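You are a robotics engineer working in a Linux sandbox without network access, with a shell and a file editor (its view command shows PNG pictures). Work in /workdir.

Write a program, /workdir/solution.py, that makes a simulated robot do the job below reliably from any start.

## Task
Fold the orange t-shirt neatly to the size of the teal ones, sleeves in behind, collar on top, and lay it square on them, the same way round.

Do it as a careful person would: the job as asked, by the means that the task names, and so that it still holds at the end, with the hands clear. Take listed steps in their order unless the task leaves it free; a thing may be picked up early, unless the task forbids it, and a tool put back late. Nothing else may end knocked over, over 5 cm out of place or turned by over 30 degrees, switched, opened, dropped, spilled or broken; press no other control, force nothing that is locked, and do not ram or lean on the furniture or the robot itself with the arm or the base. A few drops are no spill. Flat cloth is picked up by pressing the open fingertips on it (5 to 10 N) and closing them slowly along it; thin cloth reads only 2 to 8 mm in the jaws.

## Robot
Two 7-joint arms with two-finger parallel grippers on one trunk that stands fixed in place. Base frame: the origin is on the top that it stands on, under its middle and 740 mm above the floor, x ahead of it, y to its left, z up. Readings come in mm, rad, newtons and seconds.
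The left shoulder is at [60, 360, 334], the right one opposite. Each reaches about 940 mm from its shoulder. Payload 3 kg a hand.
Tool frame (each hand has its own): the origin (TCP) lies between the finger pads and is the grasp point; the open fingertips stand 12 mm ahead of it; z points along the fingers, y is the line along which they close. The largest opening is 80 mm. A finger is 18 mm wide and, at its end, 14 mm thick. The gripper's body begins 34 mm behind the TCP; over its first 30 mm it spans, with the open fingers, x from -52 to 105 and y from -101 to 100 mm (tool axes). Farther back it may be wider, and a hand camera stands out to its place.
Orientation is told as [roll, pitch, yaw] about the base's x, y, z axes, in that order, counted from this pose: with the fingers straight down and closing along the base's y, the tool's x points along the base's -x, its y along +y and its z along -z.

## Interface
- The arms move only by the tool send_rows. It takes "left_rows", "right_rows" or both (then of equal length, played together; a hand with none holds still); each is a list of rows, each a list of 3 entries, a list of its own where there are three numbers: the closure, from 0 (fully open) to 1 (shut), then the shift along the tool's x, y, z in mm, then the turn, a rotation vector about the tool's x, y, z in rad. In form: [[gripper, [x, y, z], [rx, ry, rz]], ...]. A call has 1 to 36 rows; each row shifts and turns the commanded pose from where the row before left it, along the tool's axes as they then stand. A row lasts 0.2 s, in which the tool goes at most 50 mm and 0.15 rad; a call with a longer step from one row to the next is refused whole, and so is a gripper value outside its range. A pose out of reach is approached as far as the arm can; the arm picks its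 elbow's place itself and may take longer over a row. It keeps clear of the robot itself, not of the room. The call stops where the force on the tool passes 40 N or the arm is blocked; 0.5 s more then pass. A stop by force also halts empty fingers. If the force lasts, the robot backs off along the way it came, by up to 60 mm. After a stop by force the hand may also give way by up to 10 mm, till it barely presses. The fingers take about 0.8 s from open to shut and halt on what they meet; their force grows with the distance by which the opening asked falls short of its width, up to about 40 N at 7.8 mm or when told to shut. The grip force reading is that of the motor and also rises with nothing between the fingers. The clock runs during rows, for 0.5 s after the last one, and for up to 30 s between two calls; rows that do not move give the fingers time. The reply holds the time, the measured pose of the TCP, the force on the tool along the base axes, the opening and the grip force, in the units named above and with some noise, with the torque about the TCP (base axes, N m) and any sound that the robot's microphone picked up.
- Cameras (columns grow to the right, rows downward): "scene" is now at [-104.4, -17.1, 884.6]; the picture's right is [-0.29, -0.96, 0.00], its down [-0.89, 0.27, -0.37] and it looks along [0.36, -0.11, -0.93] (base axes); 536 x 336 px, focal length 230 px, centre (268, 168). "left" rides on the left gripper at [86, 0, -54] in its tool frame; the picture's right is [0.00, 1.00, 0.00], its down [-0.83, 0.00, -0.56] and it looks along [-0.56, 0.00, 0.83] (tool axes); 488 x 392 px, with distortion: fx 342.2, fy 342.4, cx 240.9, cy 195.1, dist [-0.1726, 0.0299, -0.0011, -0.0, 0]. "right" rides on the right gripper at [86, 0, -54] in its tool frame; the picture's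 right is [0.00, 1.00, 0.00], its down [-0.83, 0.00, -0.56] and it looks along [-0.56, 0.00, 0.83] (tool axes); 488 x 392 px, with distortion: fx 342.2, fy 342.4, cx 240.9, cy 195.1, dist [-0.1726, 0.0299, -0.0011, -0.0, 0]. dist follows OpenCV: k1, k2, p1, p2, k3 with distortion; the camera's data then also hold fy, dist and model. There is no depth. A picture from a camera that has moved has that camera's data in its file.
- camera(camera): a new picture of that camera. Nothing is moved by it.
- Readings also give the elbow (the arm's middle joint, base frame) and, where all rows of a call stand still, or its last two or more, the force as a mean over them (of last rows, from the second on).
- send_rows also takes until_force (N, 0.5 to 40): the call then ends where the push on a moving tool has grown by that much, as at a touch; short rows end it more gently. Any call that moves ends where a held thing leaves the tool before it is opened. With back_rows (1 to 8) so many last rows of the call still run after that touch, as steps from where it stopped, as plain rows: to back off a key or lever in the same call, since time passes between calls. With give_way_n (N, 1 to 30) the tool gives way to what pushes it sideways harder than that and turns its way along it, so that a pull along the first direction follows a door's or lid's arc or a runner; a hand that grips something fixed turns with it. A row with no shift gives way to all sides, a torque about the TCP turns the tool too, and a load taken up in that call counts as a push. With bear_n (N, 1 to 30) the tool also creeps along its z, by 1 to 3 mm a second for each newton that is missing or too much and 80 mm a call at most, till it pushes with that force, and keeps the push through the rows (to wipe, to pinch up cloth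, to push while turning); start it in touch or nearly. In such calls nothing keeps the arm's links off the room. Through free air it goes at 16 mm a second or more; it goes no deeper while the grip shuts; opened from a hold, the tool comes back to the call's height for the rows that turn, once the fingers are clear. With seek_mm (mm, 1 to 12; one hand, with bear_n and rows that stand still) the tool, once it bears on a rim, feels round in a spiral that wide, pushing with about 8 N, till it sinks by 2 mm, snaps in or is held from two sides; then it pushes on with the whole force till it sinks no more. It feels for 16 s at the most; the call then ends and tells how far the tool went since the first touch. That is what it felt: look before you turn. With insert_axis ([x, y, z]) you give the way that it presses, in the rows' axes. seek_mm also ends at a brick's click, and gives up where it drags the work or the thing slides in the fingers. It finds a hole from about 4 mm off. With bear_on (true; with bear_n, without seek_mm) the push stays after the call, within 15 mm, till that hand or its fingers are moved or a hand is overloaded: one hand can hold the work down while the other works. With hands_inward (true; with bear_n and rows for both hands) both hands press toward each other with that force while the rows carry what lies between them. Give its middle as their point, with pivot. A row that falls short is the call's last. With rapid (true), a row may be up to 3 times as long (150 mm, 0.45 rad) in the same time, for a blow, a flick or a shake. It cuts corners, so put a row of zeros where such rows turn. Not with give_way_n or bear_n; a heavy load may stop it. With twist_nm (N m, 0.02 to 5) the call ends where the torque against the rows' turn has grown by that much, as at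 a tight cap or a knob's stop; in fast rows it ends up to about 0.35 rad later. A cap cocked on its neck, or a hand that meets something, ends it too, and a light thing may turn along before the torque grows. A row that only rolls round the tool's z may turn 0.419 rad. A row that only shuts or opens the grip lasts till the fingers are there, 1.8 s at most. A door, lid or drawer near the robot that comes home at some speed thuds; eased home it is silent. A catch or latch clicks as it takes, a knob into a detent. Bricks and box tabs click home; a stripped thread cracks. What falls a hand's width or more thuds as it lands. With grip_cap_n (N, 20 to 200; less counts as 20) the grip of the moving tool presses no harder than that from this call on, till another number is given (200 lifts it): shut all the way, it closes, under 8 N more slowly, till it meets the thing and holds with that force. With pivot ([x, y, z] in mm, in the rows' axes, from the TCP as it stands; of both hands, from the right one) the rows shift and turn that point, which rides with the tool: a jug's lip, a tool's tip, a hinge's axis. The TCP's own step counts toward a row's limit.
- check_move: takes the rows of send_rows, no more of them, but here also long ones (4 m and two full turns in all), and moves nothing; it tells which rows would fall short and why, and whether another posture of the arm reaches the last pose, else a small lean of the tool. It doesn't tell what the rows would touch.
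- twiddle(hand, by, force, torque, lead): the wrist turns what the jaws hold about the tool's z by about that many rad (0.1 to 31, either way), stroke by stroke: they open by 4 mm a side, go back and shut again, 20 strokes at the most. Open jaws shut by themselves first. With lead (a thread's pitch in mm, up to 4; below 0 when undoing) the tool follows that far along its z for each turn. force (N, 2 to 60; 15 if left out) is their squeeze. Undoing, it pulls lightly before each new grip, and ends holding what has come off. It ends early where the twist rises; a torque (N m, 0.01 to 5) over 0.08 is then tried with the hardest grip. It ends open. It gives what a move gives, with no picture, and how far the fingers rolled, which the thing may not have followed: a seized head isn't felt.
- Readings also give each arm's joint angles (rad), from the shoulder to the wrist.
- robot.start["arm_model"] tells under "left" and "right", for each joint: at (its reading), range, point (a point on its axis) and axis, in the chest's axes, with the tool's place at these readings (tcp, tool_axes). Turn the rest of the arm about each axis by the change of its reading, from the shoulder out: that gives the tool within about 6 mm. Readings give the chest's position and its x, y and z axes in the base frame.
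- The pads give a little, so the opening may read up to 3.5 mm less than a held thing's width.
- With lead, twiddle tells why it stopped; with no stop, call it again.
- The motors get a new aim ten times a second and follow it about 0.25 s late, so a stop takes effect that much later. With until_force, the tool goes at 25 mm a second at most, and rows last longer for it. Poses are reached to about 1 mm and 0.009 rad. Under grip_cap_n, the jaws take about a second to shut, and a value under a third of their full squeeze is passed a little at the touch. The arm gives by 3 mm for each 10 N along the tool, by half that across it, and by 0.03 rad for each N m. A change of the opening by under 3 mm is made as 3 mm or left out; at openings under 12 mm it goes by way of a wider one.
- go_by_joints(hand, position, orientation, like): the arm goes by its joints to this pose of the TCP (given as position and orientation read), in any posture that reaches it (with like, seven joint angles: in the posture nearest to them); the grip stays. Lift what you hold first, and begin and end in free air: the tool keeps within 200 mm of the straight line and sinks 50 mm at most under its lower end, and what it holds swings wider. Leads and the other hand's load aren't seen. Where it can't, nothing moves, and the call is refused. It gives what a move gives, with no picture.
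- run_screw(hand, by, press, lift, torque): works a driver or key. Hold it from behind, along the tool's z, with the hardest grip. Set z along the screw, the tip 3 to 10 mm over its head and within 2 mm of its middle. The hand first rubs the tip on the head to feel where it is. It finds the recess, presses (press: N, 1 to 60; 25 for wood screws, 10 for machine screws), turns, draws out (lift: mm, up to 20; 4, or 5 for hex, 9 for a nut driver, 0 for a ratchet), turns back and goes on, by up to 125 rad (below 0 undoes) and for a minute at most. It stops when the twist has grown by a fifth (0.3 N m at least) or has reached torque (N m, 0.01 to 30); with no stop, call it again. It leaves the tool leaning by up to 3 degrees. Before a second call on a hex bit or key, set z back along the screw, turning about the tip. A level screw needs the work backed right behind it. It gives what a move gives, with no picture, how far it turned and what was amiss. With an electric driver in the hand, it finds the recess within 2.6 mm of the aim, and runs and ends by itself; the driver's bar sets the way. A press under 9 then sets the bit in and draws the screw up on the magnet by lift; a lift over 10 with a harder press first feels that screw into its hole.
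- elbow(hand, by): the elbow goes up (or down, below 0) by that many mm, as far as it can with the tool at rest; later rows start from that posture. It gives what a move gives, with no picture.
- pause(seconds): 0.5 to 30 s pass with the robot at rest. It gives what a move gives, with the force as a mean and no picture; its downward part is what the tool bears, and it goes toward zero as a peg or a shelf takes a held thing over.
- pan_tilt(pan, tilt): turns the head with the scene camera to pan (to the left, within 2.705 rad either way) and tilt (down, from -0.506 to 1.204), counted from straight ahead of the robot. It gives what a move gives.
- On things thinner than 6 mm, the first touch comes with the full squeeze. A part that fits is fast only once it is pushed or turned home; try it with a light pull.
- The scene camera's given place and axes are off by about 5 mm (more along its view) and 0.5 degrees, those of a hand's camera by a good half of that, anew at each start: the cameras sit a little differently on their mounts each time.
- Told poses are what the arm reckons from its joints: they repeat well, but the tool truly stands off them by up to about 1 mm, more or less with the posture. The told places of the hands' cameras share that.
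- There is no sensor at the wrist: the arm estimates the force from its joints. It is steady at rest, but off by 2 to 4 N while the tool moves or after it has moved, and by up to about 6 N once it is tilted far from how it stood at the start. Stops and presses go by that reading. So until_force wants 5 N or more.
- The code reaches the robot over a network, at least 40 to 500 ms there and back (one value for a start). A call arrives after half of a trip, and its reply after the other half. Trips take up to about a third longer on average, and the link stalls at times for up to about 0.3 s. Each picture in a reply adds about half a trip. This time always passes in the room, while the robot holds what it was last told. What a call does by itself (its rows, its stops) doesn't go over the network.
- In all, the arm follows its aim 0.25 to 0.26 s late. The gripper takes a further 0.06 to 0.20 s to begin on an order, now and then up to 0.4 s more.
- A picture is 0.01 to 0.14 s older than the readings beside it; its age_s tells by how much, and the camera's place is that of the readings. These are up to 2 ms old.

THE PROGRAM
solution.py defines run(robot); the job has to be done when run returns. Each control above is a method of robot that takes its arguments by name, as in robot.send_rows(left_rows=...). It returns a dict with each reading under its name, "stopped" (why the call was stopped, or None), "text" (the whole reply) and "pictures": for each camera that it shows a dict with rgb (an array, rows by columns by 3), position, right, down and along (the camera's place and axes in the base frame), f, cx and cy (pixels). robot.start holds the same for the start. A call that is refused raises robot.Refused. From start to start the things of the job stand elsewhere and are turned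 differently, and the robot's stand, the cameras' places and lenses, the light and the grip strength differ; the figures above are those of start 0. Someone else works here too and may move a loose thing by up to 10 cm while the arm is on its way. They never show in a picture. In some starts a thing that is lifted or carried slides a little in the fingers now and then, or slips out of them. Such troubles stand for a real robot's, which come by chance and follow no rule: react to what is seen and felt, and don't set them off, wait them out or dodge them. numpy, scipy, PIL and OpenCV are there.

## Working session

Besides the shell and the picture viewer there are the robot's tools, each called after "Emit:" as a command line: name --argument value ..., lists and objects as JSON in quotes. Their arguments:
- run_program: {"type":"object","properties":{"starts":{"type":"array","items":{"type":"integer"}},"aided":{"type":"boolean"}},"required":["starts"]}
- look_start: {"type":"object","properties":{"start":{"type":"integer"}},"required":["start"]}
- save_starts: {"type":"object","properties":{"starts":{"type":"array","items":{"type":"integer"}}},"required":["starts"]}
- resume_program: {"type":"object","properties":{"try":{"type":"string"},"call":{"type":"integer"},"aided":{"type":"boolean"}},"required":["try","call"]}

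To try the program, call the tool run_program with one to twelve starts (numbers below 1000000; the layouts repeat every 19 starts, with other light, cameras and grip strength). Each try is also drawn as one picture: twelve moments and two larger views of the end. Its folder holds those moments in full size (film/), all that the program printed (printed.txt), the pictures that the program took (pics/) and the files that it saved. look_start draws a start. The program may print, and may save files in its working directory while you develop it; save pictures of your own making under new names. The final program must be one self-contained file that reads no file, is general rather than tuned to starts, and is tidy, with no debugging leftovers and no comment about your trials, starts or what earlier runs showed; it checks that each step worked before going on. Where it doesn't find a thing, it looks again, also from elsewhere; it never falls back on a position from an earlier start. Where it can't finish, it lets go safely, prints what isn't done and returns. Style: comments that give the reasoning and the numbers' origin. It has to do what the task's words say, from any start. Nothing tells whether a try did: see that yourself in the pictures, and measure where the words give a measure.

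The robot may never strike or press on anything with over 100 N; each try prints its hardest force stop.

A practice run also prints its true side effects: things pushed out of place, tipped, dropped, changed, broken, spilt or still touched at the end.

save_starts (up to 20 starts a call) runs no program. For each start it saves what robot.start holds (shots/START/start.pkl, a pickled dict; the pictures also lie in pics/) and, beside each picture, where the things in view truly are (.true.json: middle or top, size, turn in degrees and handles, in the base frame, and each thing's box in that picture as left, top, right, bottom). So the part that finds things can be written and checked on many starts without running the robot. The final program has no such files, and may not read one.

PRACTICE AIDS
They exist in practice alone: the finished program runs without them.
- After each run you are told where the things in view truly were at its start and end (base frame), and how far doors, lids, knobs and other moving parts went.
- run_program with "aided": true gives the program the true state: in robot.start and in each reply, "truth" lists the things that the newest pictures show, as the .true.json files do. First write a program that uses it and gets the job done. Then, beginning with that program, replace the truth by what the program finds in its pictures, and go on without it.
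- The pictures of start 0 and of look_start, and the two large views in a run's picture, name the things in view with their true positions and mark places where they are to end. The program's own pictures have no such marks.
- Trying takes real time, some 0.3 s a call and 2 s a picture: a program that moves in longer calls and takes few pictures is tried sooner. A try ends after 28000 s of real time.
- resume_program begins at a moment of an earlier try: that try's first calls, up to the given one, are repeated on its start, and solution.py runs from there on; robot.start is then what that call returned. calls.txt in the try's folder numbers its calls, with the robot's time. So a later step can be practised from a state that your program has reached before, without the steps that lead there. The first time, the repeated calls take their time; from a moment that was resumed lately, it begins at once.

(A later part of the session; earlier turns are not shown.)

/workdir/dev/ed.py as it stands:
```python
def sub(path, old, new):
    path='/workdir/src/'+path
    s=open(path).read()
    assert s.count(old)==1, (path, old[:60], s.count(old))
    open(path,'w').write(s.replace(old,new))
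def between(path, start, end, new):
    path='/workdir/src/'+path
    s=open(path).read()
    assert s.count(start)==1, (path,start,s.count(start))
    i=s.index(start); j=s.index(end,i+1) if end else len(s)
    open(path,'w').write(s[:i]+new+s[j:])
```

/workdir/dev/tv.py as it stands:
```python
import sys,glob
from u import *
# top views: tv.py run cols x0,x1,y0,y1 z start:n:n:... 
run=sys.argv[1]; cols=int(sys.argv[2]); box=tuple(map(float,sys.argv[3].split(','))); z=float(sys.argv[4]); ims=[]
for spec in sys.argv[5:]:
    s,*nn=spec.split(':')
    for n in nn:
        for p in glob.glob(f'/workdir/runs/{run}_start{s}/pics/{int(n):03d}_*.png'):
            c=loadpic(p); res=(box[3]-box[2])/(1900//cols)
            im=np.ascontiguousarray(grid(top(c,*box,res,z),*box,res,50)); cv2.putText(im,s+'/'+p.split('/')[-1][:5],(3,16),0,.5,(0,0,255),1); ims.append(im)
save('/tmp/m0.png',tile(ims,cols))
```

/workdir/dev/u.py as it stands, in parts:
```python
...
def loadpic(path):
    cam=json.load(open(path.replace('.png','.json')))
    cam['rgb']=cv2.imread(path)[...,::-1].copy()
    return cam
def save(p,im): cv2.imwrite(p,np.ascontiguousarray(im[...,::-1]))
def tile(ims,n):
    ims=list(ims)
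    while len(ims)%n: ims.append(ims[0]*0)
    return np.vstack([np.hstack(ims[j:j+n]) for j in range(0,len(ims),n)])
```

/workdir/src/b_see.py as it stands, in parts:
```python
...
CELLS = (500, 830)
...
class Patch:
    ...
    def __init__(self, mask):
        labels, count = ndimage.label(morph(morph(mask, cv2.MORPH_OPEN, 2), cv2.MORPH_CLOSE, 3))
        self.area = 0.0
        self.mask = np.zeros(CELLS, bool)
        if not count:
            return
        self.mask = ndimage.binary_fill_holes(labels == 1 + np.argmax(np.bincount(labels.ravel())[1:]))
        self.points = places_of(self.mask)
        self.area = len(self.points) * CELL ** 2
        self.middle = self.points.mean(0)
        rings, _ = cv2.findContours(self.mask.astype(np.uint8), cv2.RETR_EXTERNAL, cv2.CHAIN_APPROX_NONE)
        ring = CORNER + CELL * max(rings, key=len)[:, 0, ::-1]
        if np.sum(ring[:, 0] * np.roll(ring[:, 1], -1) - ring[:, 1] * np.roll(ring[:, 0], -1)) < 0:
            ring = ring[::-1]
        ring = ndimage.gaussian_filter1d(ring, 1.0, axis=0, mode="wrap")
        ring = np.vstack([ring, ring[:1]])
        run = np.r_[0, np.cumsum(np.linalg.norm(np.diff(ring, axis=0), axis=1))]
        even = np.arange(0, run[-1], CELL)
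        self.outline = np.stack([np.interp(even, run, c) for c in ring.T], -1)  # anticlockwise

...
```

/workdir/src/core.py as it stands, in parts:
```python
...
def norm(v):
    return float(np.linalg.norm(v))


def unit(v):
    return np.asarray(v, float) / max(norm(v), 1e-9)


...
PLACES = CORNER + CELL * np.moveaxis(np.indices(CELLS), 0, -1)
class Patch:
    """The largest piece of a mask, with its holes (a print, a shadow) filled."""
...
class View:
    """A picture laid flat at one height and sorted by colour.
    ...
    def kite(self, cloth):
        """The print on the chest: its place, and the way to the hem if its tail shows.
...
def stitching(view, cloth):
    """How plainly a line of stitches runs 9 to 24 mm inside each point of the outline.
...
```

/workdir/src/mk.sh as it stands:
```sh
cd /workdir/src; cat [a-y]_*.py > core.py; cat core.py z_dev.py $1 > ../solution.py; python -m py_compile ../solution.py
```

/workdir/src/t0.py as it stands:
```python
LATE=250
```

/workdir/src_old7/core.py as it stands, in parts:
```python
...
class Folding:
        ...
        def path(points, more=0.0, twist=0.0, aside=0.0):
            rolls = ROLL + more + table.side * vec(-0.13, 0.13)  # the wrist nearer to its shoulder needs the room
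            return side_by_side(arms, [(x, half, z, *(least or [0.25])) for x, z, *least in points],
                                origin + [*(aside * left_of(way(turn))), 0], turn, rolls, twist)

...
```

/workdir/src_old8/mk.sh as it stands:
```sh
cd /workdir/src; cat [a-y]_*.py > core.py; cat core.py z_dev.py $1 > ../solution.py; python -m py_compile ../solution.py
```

View /tmp/m0.png

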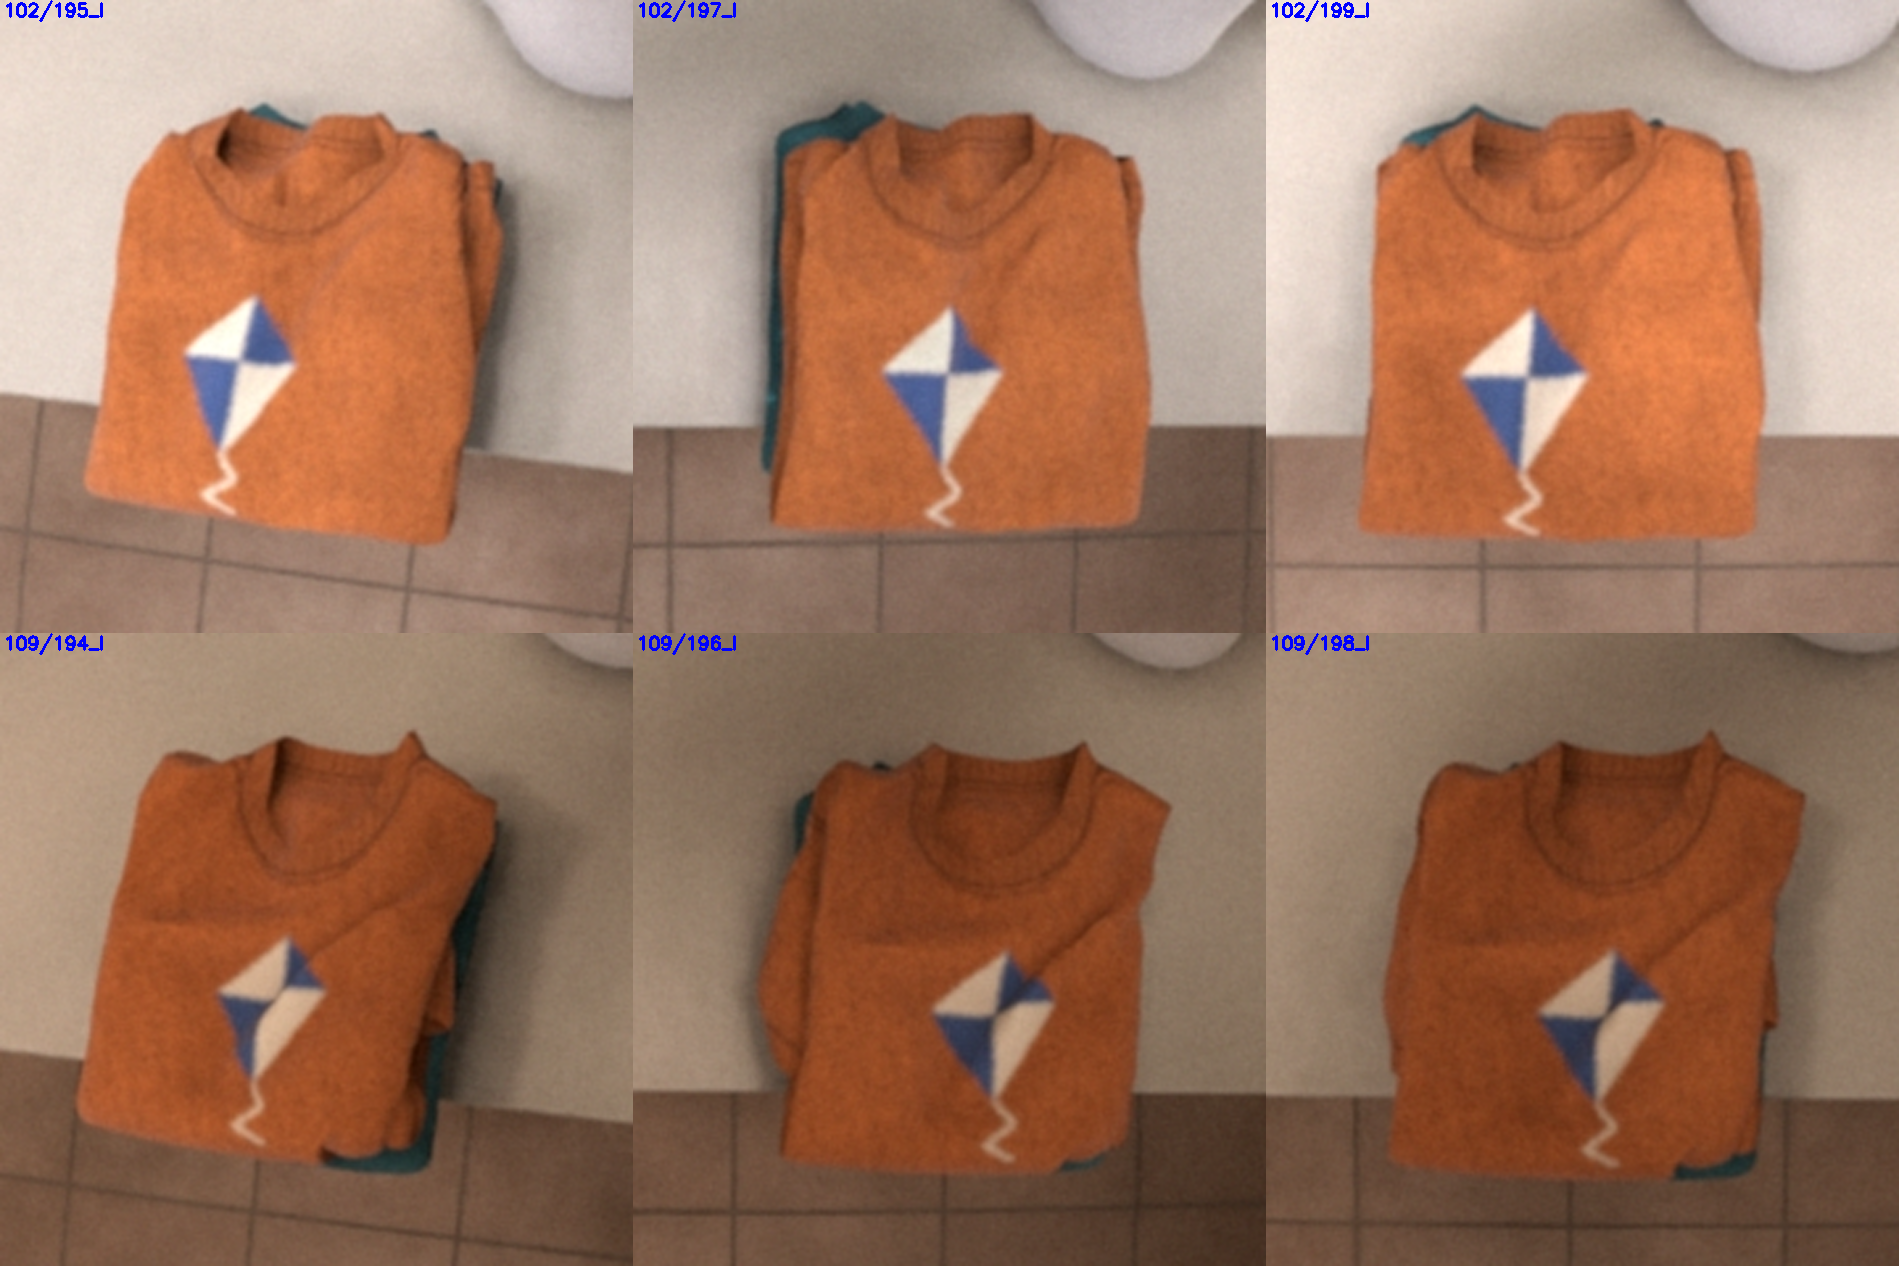

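```bash
cd /workdir/runs; grep -n -A75 "ATTEMPT 0" 068_start102/log.txt | cut -c1-170 | grep -v "^.*jump" | head -50; echo; grep -l "slipped" 0[3-6]*/log.txt | wc -l; ls -d 0[3-6]* | wc -l;  grep -H "slipped\|left the\|slid" 0[3-6]*/log.txt | grep -v "slide the pile\|be slid" | cut -c1-200 | head -30
```

```text
161:ATTEMPT 0 340.7 ['something sticks out at a side']
168-send t=360.3 r=2244 r [300 168  97] F0 g49.8 u44 q[ 1.2  0.4 -0.   2.1  0.   0.6 -0.4] 
169-send t=363.3 r=2261 r [300 169  54] F4 g49.8 u56 q[ 1.1  0.5  0.   2.1  0.   0.5 -0.4] stopped in row 6 (right hand): the force on the tool changed by as much as was 
170-SHUT 2.1 right joints allow a turn about the tool's z of: [3.142, -3.84]
171-send t=365.4 r=2280 r [301 169  54] F4 g7.3 u56 q[ 1.1  0.5  0.   2.1 -0.   0.5 -0.4] 
172-send t=373.4 r=2338 r [ 340 -301   61] F-1 g7.0 u-8 q[ 0.8  0.  -0.6  2.9  0.   0.5 -1.4] 
173-send t=374.8 r=2348 r [ 340 -301   60] F-1 g44.0 u-8 q[ 0.8  0.  -0.6  2.9  0.   0.5 -1.4] 
174-send t=376.1 r=2357 r [ 349 -321  150] F-1 g44.0 u-100 q[ 0.7 -0.4 -0.6  2.9 -0.3  0.9 -1.2] 
177-== aside
181-pile [282.47, 211.74, -0.08] goal [269.0, 455.0, -0.05] 213.0 176.0
182-route 504 [('l', 1, 0.45, 0, 243, [285.99, 454.75, 0.05])]
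185-send t=398.1 r=2382 l [275  77   6] F1 g80.1 u49 q[ 1.   0.4 -0.   2.5 -0.4  0.6 -0.2] 
186-send t=402.9 r=2389 l [294 353   5] F0 g80.1 u49 q[ 0.8  0.3 -0.7  2.9 -1.3  0.3 -0.1] 
187-send t=405.0 r=2391 l [356 296 125] F-1 g80.1 u-55 q[ 0.9 -0.2 -0.5  2.9 -0.7  0.8 -0.5] 
189-pile [284.93, 453.12, 0.0] goal [269.0, 455.0, -0.05] 212.0 176.0
190-== out
195-send t=423.1 r=2410 r [358 -32  15] F1 g35.8 u85 q[ 0.7  0.4  0.1  2.5 -0.2  0.2 -0.2] 
196-send t=424.7 r=2411 r [358 -32   1] F0 g35.8 u94 q[ 0.7  0.4  0.1  2.5 -0.2  0.2 -0.2] 
197-send t=425.9 r=2412 r [358 -32   0] F3 g35.8 u94 q[ 0.7  0.4  0.1  2.5 -0.2  0.2 -0.2] 
198-send t=427.0 r=2413 r [358 -32   0] F9 g36.1 u95 q[ 0.7  0.4  0.1  2.5 -0.2  0.2 -0.2] 
199-SHUT 1.4 right joints allow a turn about the tool's z of: [3.316, -4.189]
200-send t=428.4 r=2418 r [357 -31   0] F8 g1.7 u95 q[ 0.7  0.4  0.1  2.5 -0.2  0.2 -0.2] 
201-send t=436.4 r=2462 r [ 323 -248  115] F-1 g0.8 u-80 q[ 0.5 -0.3 -0.1  3.   0.   0.6 -0.9] 
202-send t=437.6 r=2470 r [ 340 -300   60] F0 g0.6 u-7 q[ 0.4  0.  -0.2  2.9  0.   0.5 -1.1] 
203-TROUBLE the cloth slipped out of the fingers 
204-send t=439.4 r=2479 l [440 480 320] F1 g44.0 u-143 q[-0.3 -0.5 -0.   2.5  0.   1.1 -0.8] 
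205-send t=440.4 r=2484 l [450 521 320] F0 g44.0 u-121 q[-0.3 -0.4 -0.1  2.5 -0.   1.1 -0.9] 
206-send t=441.8 r=2491 r [ 340 -300   61] F-0 g44.2 u-8 q[ 0.4  0.  -0.2  2.9  0.   0.5 -1.1] 
207-send t=443.1 r=2493 r [ 350 -340  150] F-2 g44.2 u-109 q[ 0.3 -0.3 -0.3  2.9 -0.2  0.8 -1.1] 
208-ATTEMPT 1 443.1 ['the cloth slipped out of the fingers']
213-send t=454.4 r=2505 r [302 -32  55] F-0 g50.1 u24 q[ 1.   0.2 -0.1  2.7  0.1  0.2 -0.7] 
214-send t=457.6 r=2518 r [303 -31   6] F2 g50.1 u56 q[ 1.   0.4 -0.   2.6  0.1  0.1 -0.7] stopped in row 6 (right hand): the force on the tool changed by as much as was 
215-SHUT 5.7 right joints allow a turn about the tool's z of: [3.491, -3.84]
216-send t=463.3 r=2558 r [302 -32   6] F3 g6.4 u55 q[ 1.   0.4 -0.   2.6  0.1  0.1 -0.7] 
217-send t=471.3 r=2665 r [ 322 -248  115] F0 g6.2 u-69 q[ 0.8 -0.3 -0.5  3.  -0.2  0.6 -1.1] 
218-send t=472.6 r=2678 r [ 339 -301   60] F1 g6.2 u-8 q[ 0.8  0.  -0.6  2.9  0.   0.5 -1.4] 
219-send t=478.5 r=2718 r [ 339 -301   60] F0 g44.2 u-8 q[ 0.8  0.  -0.6  2.9  0.   0.5 -1.4] 
220-send t=479.8 r=2728 r [ 348 -321  150] F-1 g44.2 u-100 q[ 0.7 -0.4 -0.6  2.9 -0.3  0.8 -1.2] 
226-TROUBLE the orange shirt is nowhere to be seen
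227-send t=495.1 r=2766 l [346 632 440] F0 g44.0 u-33 q[-0.7 -0.1 -0.   1.8 -0.   2.   0. ] 
228-send t=496.0 r=2767 l [356 672 440] F0 g44.0 u-7 q[-0.8  0.  -0.   1.7 -0.   2.  -0. ] 
229-send t=497.0 r=2768 r [ 440 -480  320] F0 g44.2 u-143 q[-0.3 -0.5 -0.   2.5 -0.   1.1 -0.8] 
230-send t=497.9 r=2769 r [ 450 -520  320] F0 g44.2 u-121 q[-0.3 -0.4 -0.1  2.5 -0.   1.1 -0.9] 

1
176
041_start10/log.txt:send t=38.3 r=268 l [380 127 229] F-2 g5.0 u-85 q[ 0.7 -0.3 -0.1  2.7 -0.   0.8  0.7] r [ 381 -223  247] F1 g0.0 u-137 q[ 0.7 -0.5 -0.3  2.8 -0.2  0.9  0.5] stopped in row 9 (right
041_start10/log.txt:TROUBLE stopped in row 9 (right hand): the held thing left the tool; the commanded pose is now the measured one
063_start58/log.txt:send t=92.4 r=728 l [200  21 205] F0 g3.4 u-112 q[ 0.7 -0.4  0.6  2.8  0.3  0.8 -0.6] r [ 200 -219  204] F1 g0.0 u-169 q[ 0.3 -0.6  0.2  2.9  0.4  1.4 -1.3] stopped in row 31 (righ
063_start58/log.txt:TROUBLE stopped in row 31 (right hand): the held thing left the tool; the commanded pose is now the measured one
068_start102/log.txt:TROUBLE the cloth slipped out of the fingers 
068_start102/log.txt:ATTEMPT 1 443.1 ['the cloth slipped out of the fingers']
```

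```bash
cd /workdir/dev; python tv.py 068 5 100,520,380,760 47 110:229:237:239:247:269; cp /tmp/m0.png /tmp/m1.png; ls ../runs/068_start{96,100,101,108,107,110}/film | tr '\n' ' '; cat > sil.py <<'E'
import sys,glob
sys.path.insert(0,'/workdir/src')
from u import *
import core as C
ims=[]
for s,f,x in [(96,'04',555),(100,'03',430),(101,'03',400),(108,'04',430)]:
    pic=loadpic(glob.glob(f'/workdir/runs/068_start{s}/pics/012_scene.png')[0])
    im=cv2.imread(glob.glob(f'/workdir/runs/068_start{s}/film/{f}_*')[0])[...,::-1]; print(im.shape)
    pic['rgb']=cv2.resize(im,pic['rgb'].shape[1::-1],interpolation=cv2.INTER_AREA)
    for k in ('position','right','down','along'): v=pic[k]; pic[k]=np.array([v[2],v[1],-v[0]])
    v=C.View(pic,-x); o=v.rgb.astype(np.uint8).copy(); p=C.Patch(v.orange)
    for q in p.outline: o[tuple(np.rint((q-C.CORNER)/2).astype(int))]=(0,255,0)
    ims.append(np.ascontiguousarray(o[::-1,::-1][60:420,200:660]))
save('/tmp/m0.png',tile(ims,4))
E
python sil.py; python -c "
import cv2,numpy as np
a=cv2.imread('/tmp/m0.png');b=cv2.imread('/tmp/m1.png');w=min(a.shape[1],b.shape[1]);cv2.imwrite('/tmp/m0.png',np.vstack([a[:,:w],b[:,:w]]))"
```

```text
../runs/068_start100/film: 00_0s.png 01_12s.png 02_32s.png 03_58s.png 04_80s.png 05_98s.png 06_126s.png 07_151s.png 08_186s.png 09_223s.png 10_247s.png 11_287s.png  ../runs/068_start101/film: 00_0s.png 01_13s.png 02_42s.png 03_63s.png 04_82s.png 05_101s.png 06_129s.png 07_154s.png 08_183s.png 09_206s.png 10_250s.png 11_280s.png  ../runs/068_start107/film: 00_0s.png 01_15s.png 02_42s.png 03_62s.png 04_77s.png 05_103s.png 06_138s.png 07_170s.png 08_205s.png 09_244s.png 10_287s.png 11_338s.png  ../runs/068_start108/film: 00_0s.png 01_13s.png 02_41s.png 03_62s.png 04_79s.png 05_100s.png 06_130s.png 07_161s.png 08_198s.png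 09_232s.png 10_267s.png 11_308s.png  ../runs/068_start110/film: 00_0s.png 01_18s.png 02_58s.png 03_81s.png 04_105s.png 05_133s.png 06_190s.png 07_240s.png 08_291s.png 09_351s.png 10_485s.png 11_572s.png  ../runs/068_start96/film: 00_0s.png 01_15s.png 02_45s.png 03_66s.png 04_87s.png 05_115s.png 06_138s.png 07_178s.png 08_214s.png 09_246s.png 10_291s.png 11_323s.png Traceback (most recent call last):
  File "/workdir/dev/sil.py", line 7, in <module>
    pic=loadpic(glob.glob(f'/workdir/runs/068_start{s}/pics/012_scene.png')[0])
                ~~~~~~~~~~~~~~~~~~~~~~~~~~~~~~~~~~~~~~~~~~~~~~~~~~~~~~~~~~~^^^
IndexError: list index out of range
```

View /tmp/m0.png

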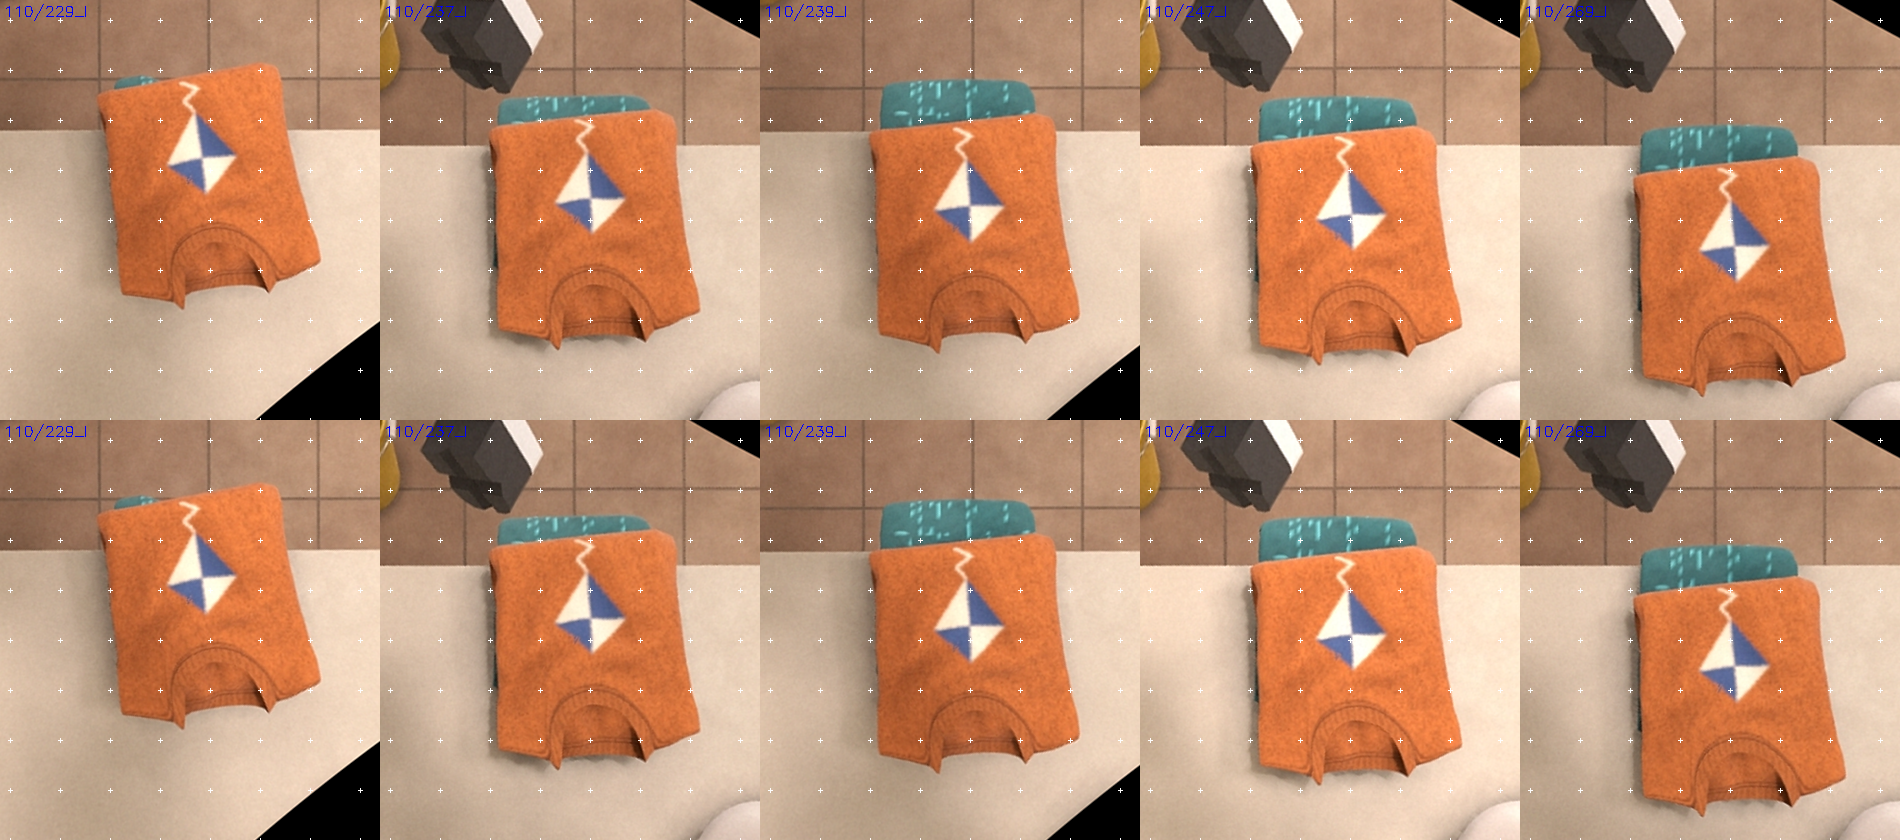

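```bash
cd /workdir/dev; sed -i "s#pic=loadpic(glob.glob(f'/workdir/runs/068_start{s}/pics/012_scene.png')\[0\])#pic=loadpic(sorted(glob.glob(f'/workdir/runs/068_start{s}/pics/*_scene.png'))[1])#; s#\[(96,'04',555).*\]:#[(96,'04',555),(100,'03',520),(101,'04',480),(108,'04',520),(110,'02',430),(107,'03',430),(110,'03',430),(107,'04',400)]:#" sil.py; python sil.py
```

```text
(400, 640, 3)
(400, 640, 3)
(400, 640, 3)
(400, 640, 3)
(400, 640, 3)
(400, 640, 3)Traceback (most recent call last):
  File "/workdir/dev/sil.py", line 12, in <module>
    for q in p.outline: o[tuple(np.rint((q-C.CORNER)/2).astype(int))]=(0,255,0)
             ^^^^^^^^^
AttributeError: 'Patch' object has no attribute 'outline'
```

View /tmp/m0.png

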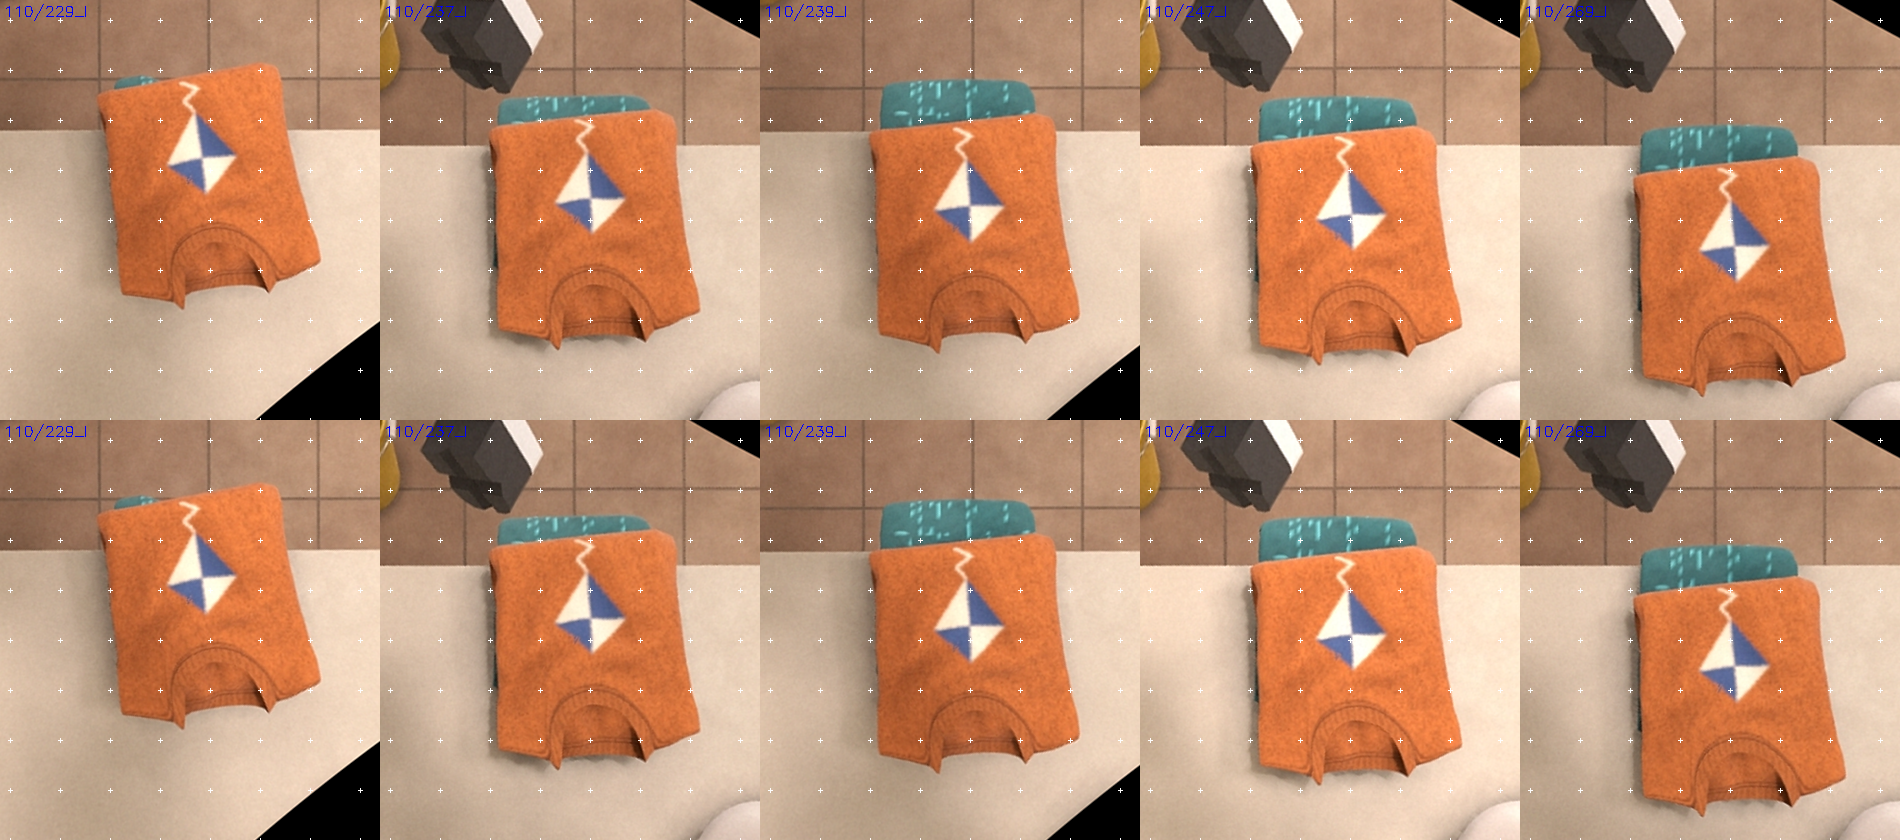

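```bash
cd /workdir/src; mkdir -p ../src_old9; cp *.py ../src_old9/; python - <<'E'
import sys; sys.path.insert(0,'../dev')
from ed import *
sub('b_see.py','''        self.mask = np.zeros(CELLS, bool)
        if not count:''','''        self.mask = np.zeros(CELLS, bool)
        self.points = self.outline = np.zeros((0, 2))
        if not count:''')
E
sh mk.sh t0.py; cd ../dev; python sil.py >/dev/null
```

```text
(no output)
```

View /tmp/m0.png

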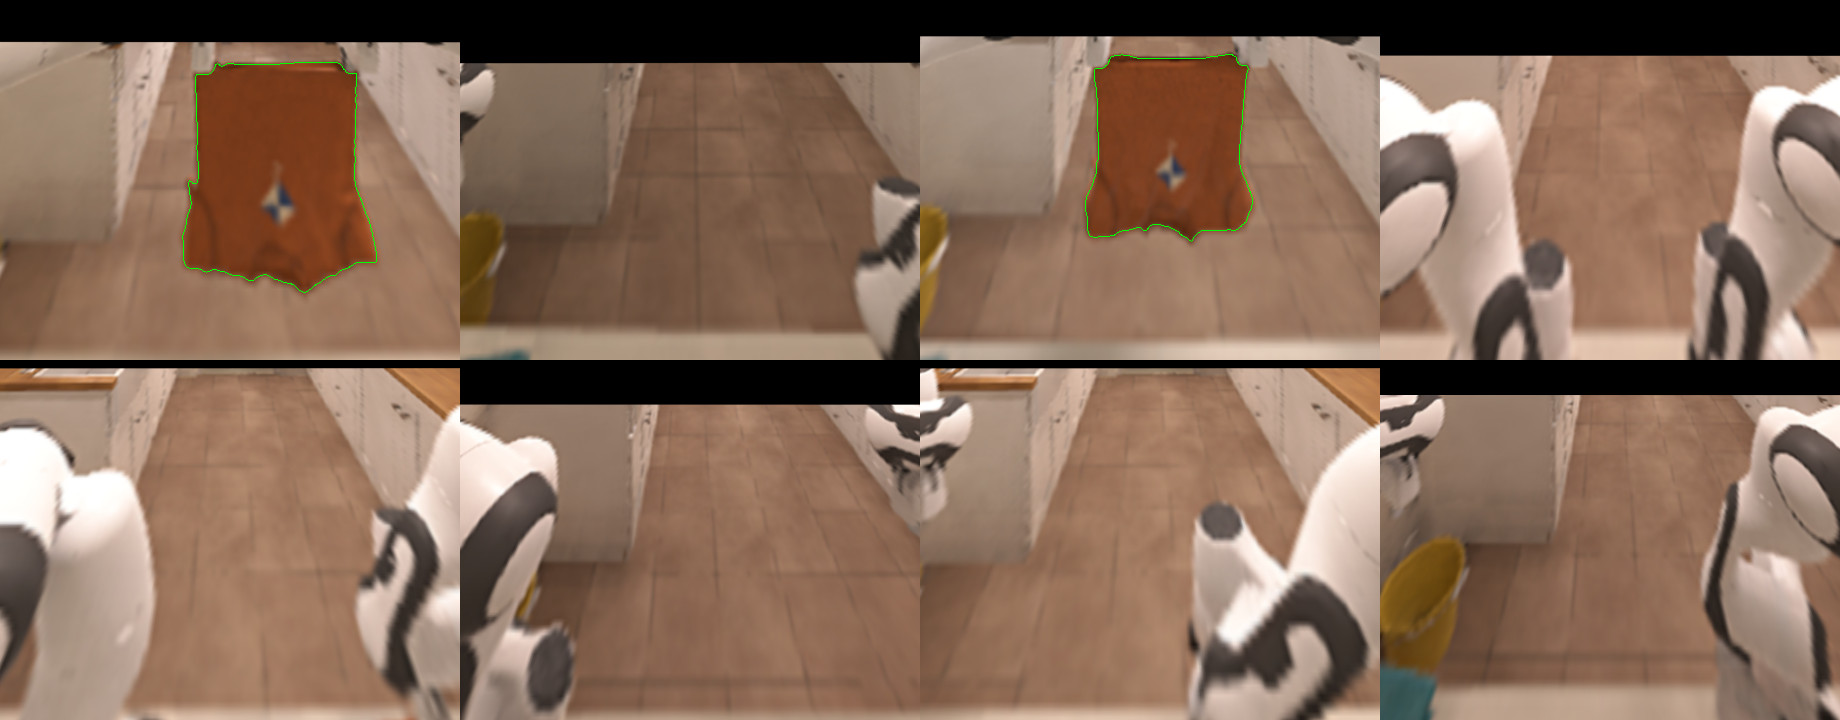

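```bash
cd /workdir/dev; cat > st.py <<'E'
import sys,glob
sys.path.insert(0,'/workdir/src')
from u import *
import core as C
def test(p):
    v=C.View(loadpic(p)); c=C.Patch(v.orange&(C.PLACES[...,0]<530))
    k=[int(np.argmax(c.outline@C.unit((1.3,s)))) for s in (-1,1)]
    idx=np.arange(k[0],k[0]+(k[1]-k[0])%len(c.outline))%len(c.outline)
    st=C.stitching(v,c)[idx]
    hem=c.outline[k[1]]-c.outline[k[0]]
    line=np.linspace(c.outline[k[0]],c.outline[k[1]],30); stray=np.linalg.norm(line[:,None]-c.outline[None],axis=-1).min(1).max()
    print(p[14:],np.round(hem),round(stray),np.percentile(st,[25,50,75]).round(3), 'kite',v.kite(c)[0] is not None)
for s,a,b in [(96,47,67),(98,49,70),(100,67,88),(101,48,68),(102,57,78),(107,88,107),(108,47,68),(109,53,74),(110,53,75),(112,54,76)]:
    for n in (a,b): test(glob.glob(f'/workdir/runs/068_start{s}/pics/{n:03d}_*.png')[0])
E
python st.py; python tv.py 068 5 20,520,-390,230 3 96:47 98:49 100:67 101:48 102:57 107:88 108:47 109:53 110:53 112:54
```

```text
068_start96/pics/047_right.png [-33. 307.] 4 [0.084 0.096 0.102] kite True
068_start96/pics/067_right.png [-26. 416.] 74 [0.009 0.014 0.019] kite False
068_start98/pics/049_right.png [ -3. 310.] 2 [0.088 0.095 0.104] kite True
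068_start98/pics/070_right.png [-29. 435.] 75 [0.014 0.021 0.038] kite False
068_start100/pics/067_right.png [-32. 311.] 3 [0.095 0.102 0.107] kite True
068_start100/pics/088_right.png [-31. 419.] 73 [0.01  0.017 0.027] kite False
068_start101/pics/048_right.png [ -9. 305.] 3 [0.086 0.091 0.097] kite True
068_start101/pics/068_right.png [-11. 377.] 62 [0.014 0.018 0.045] kite False
068_start102/pics/057_right.png [ -6. 316.] 3 [0.108 0.114 0.118] kite True
068_start102/pics/078_right.png [ 34. 356.] 58 [0.007 0.014 0.045] kite False
068_start107/pics/088_right.png [-16. 303.] 3 [0.096 0.105 0.108] kite True
068_start107/pics/107_right.png [-32. 389.] 70 [0.011 0.016 0.033] kite False
068_start108/pics/047_right.png [-28. 307.] 3 [0.077 0.084 0.091] kite True
068_start108/pics/068_right.png [-22. 439.] 75 [0.005 0.01  0.019] kite False
068_start109/pics/053_right.png [  1. 309.] 4 [0.092 0.098 0.102] kite True
068_start109/pics/074_right.png [-15. 380.] 61 [0.007 0.013 0.021] kite False
068_start110/pics/053_right.png [-42. 309.] 5 [0.078 0.096 0.106] kite True
068_start110/pics/075_right.png [-28. 437.] 77 [0.007 0.011 0.022] kite False
068_start112/pics/054_right.png [-18. 298.] 3 [0.092 0.097 0.105] kite True
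068_start112/pics/076_right.png [ -7. 433.] 72 [0.01  0.018 0.037] kite False
```

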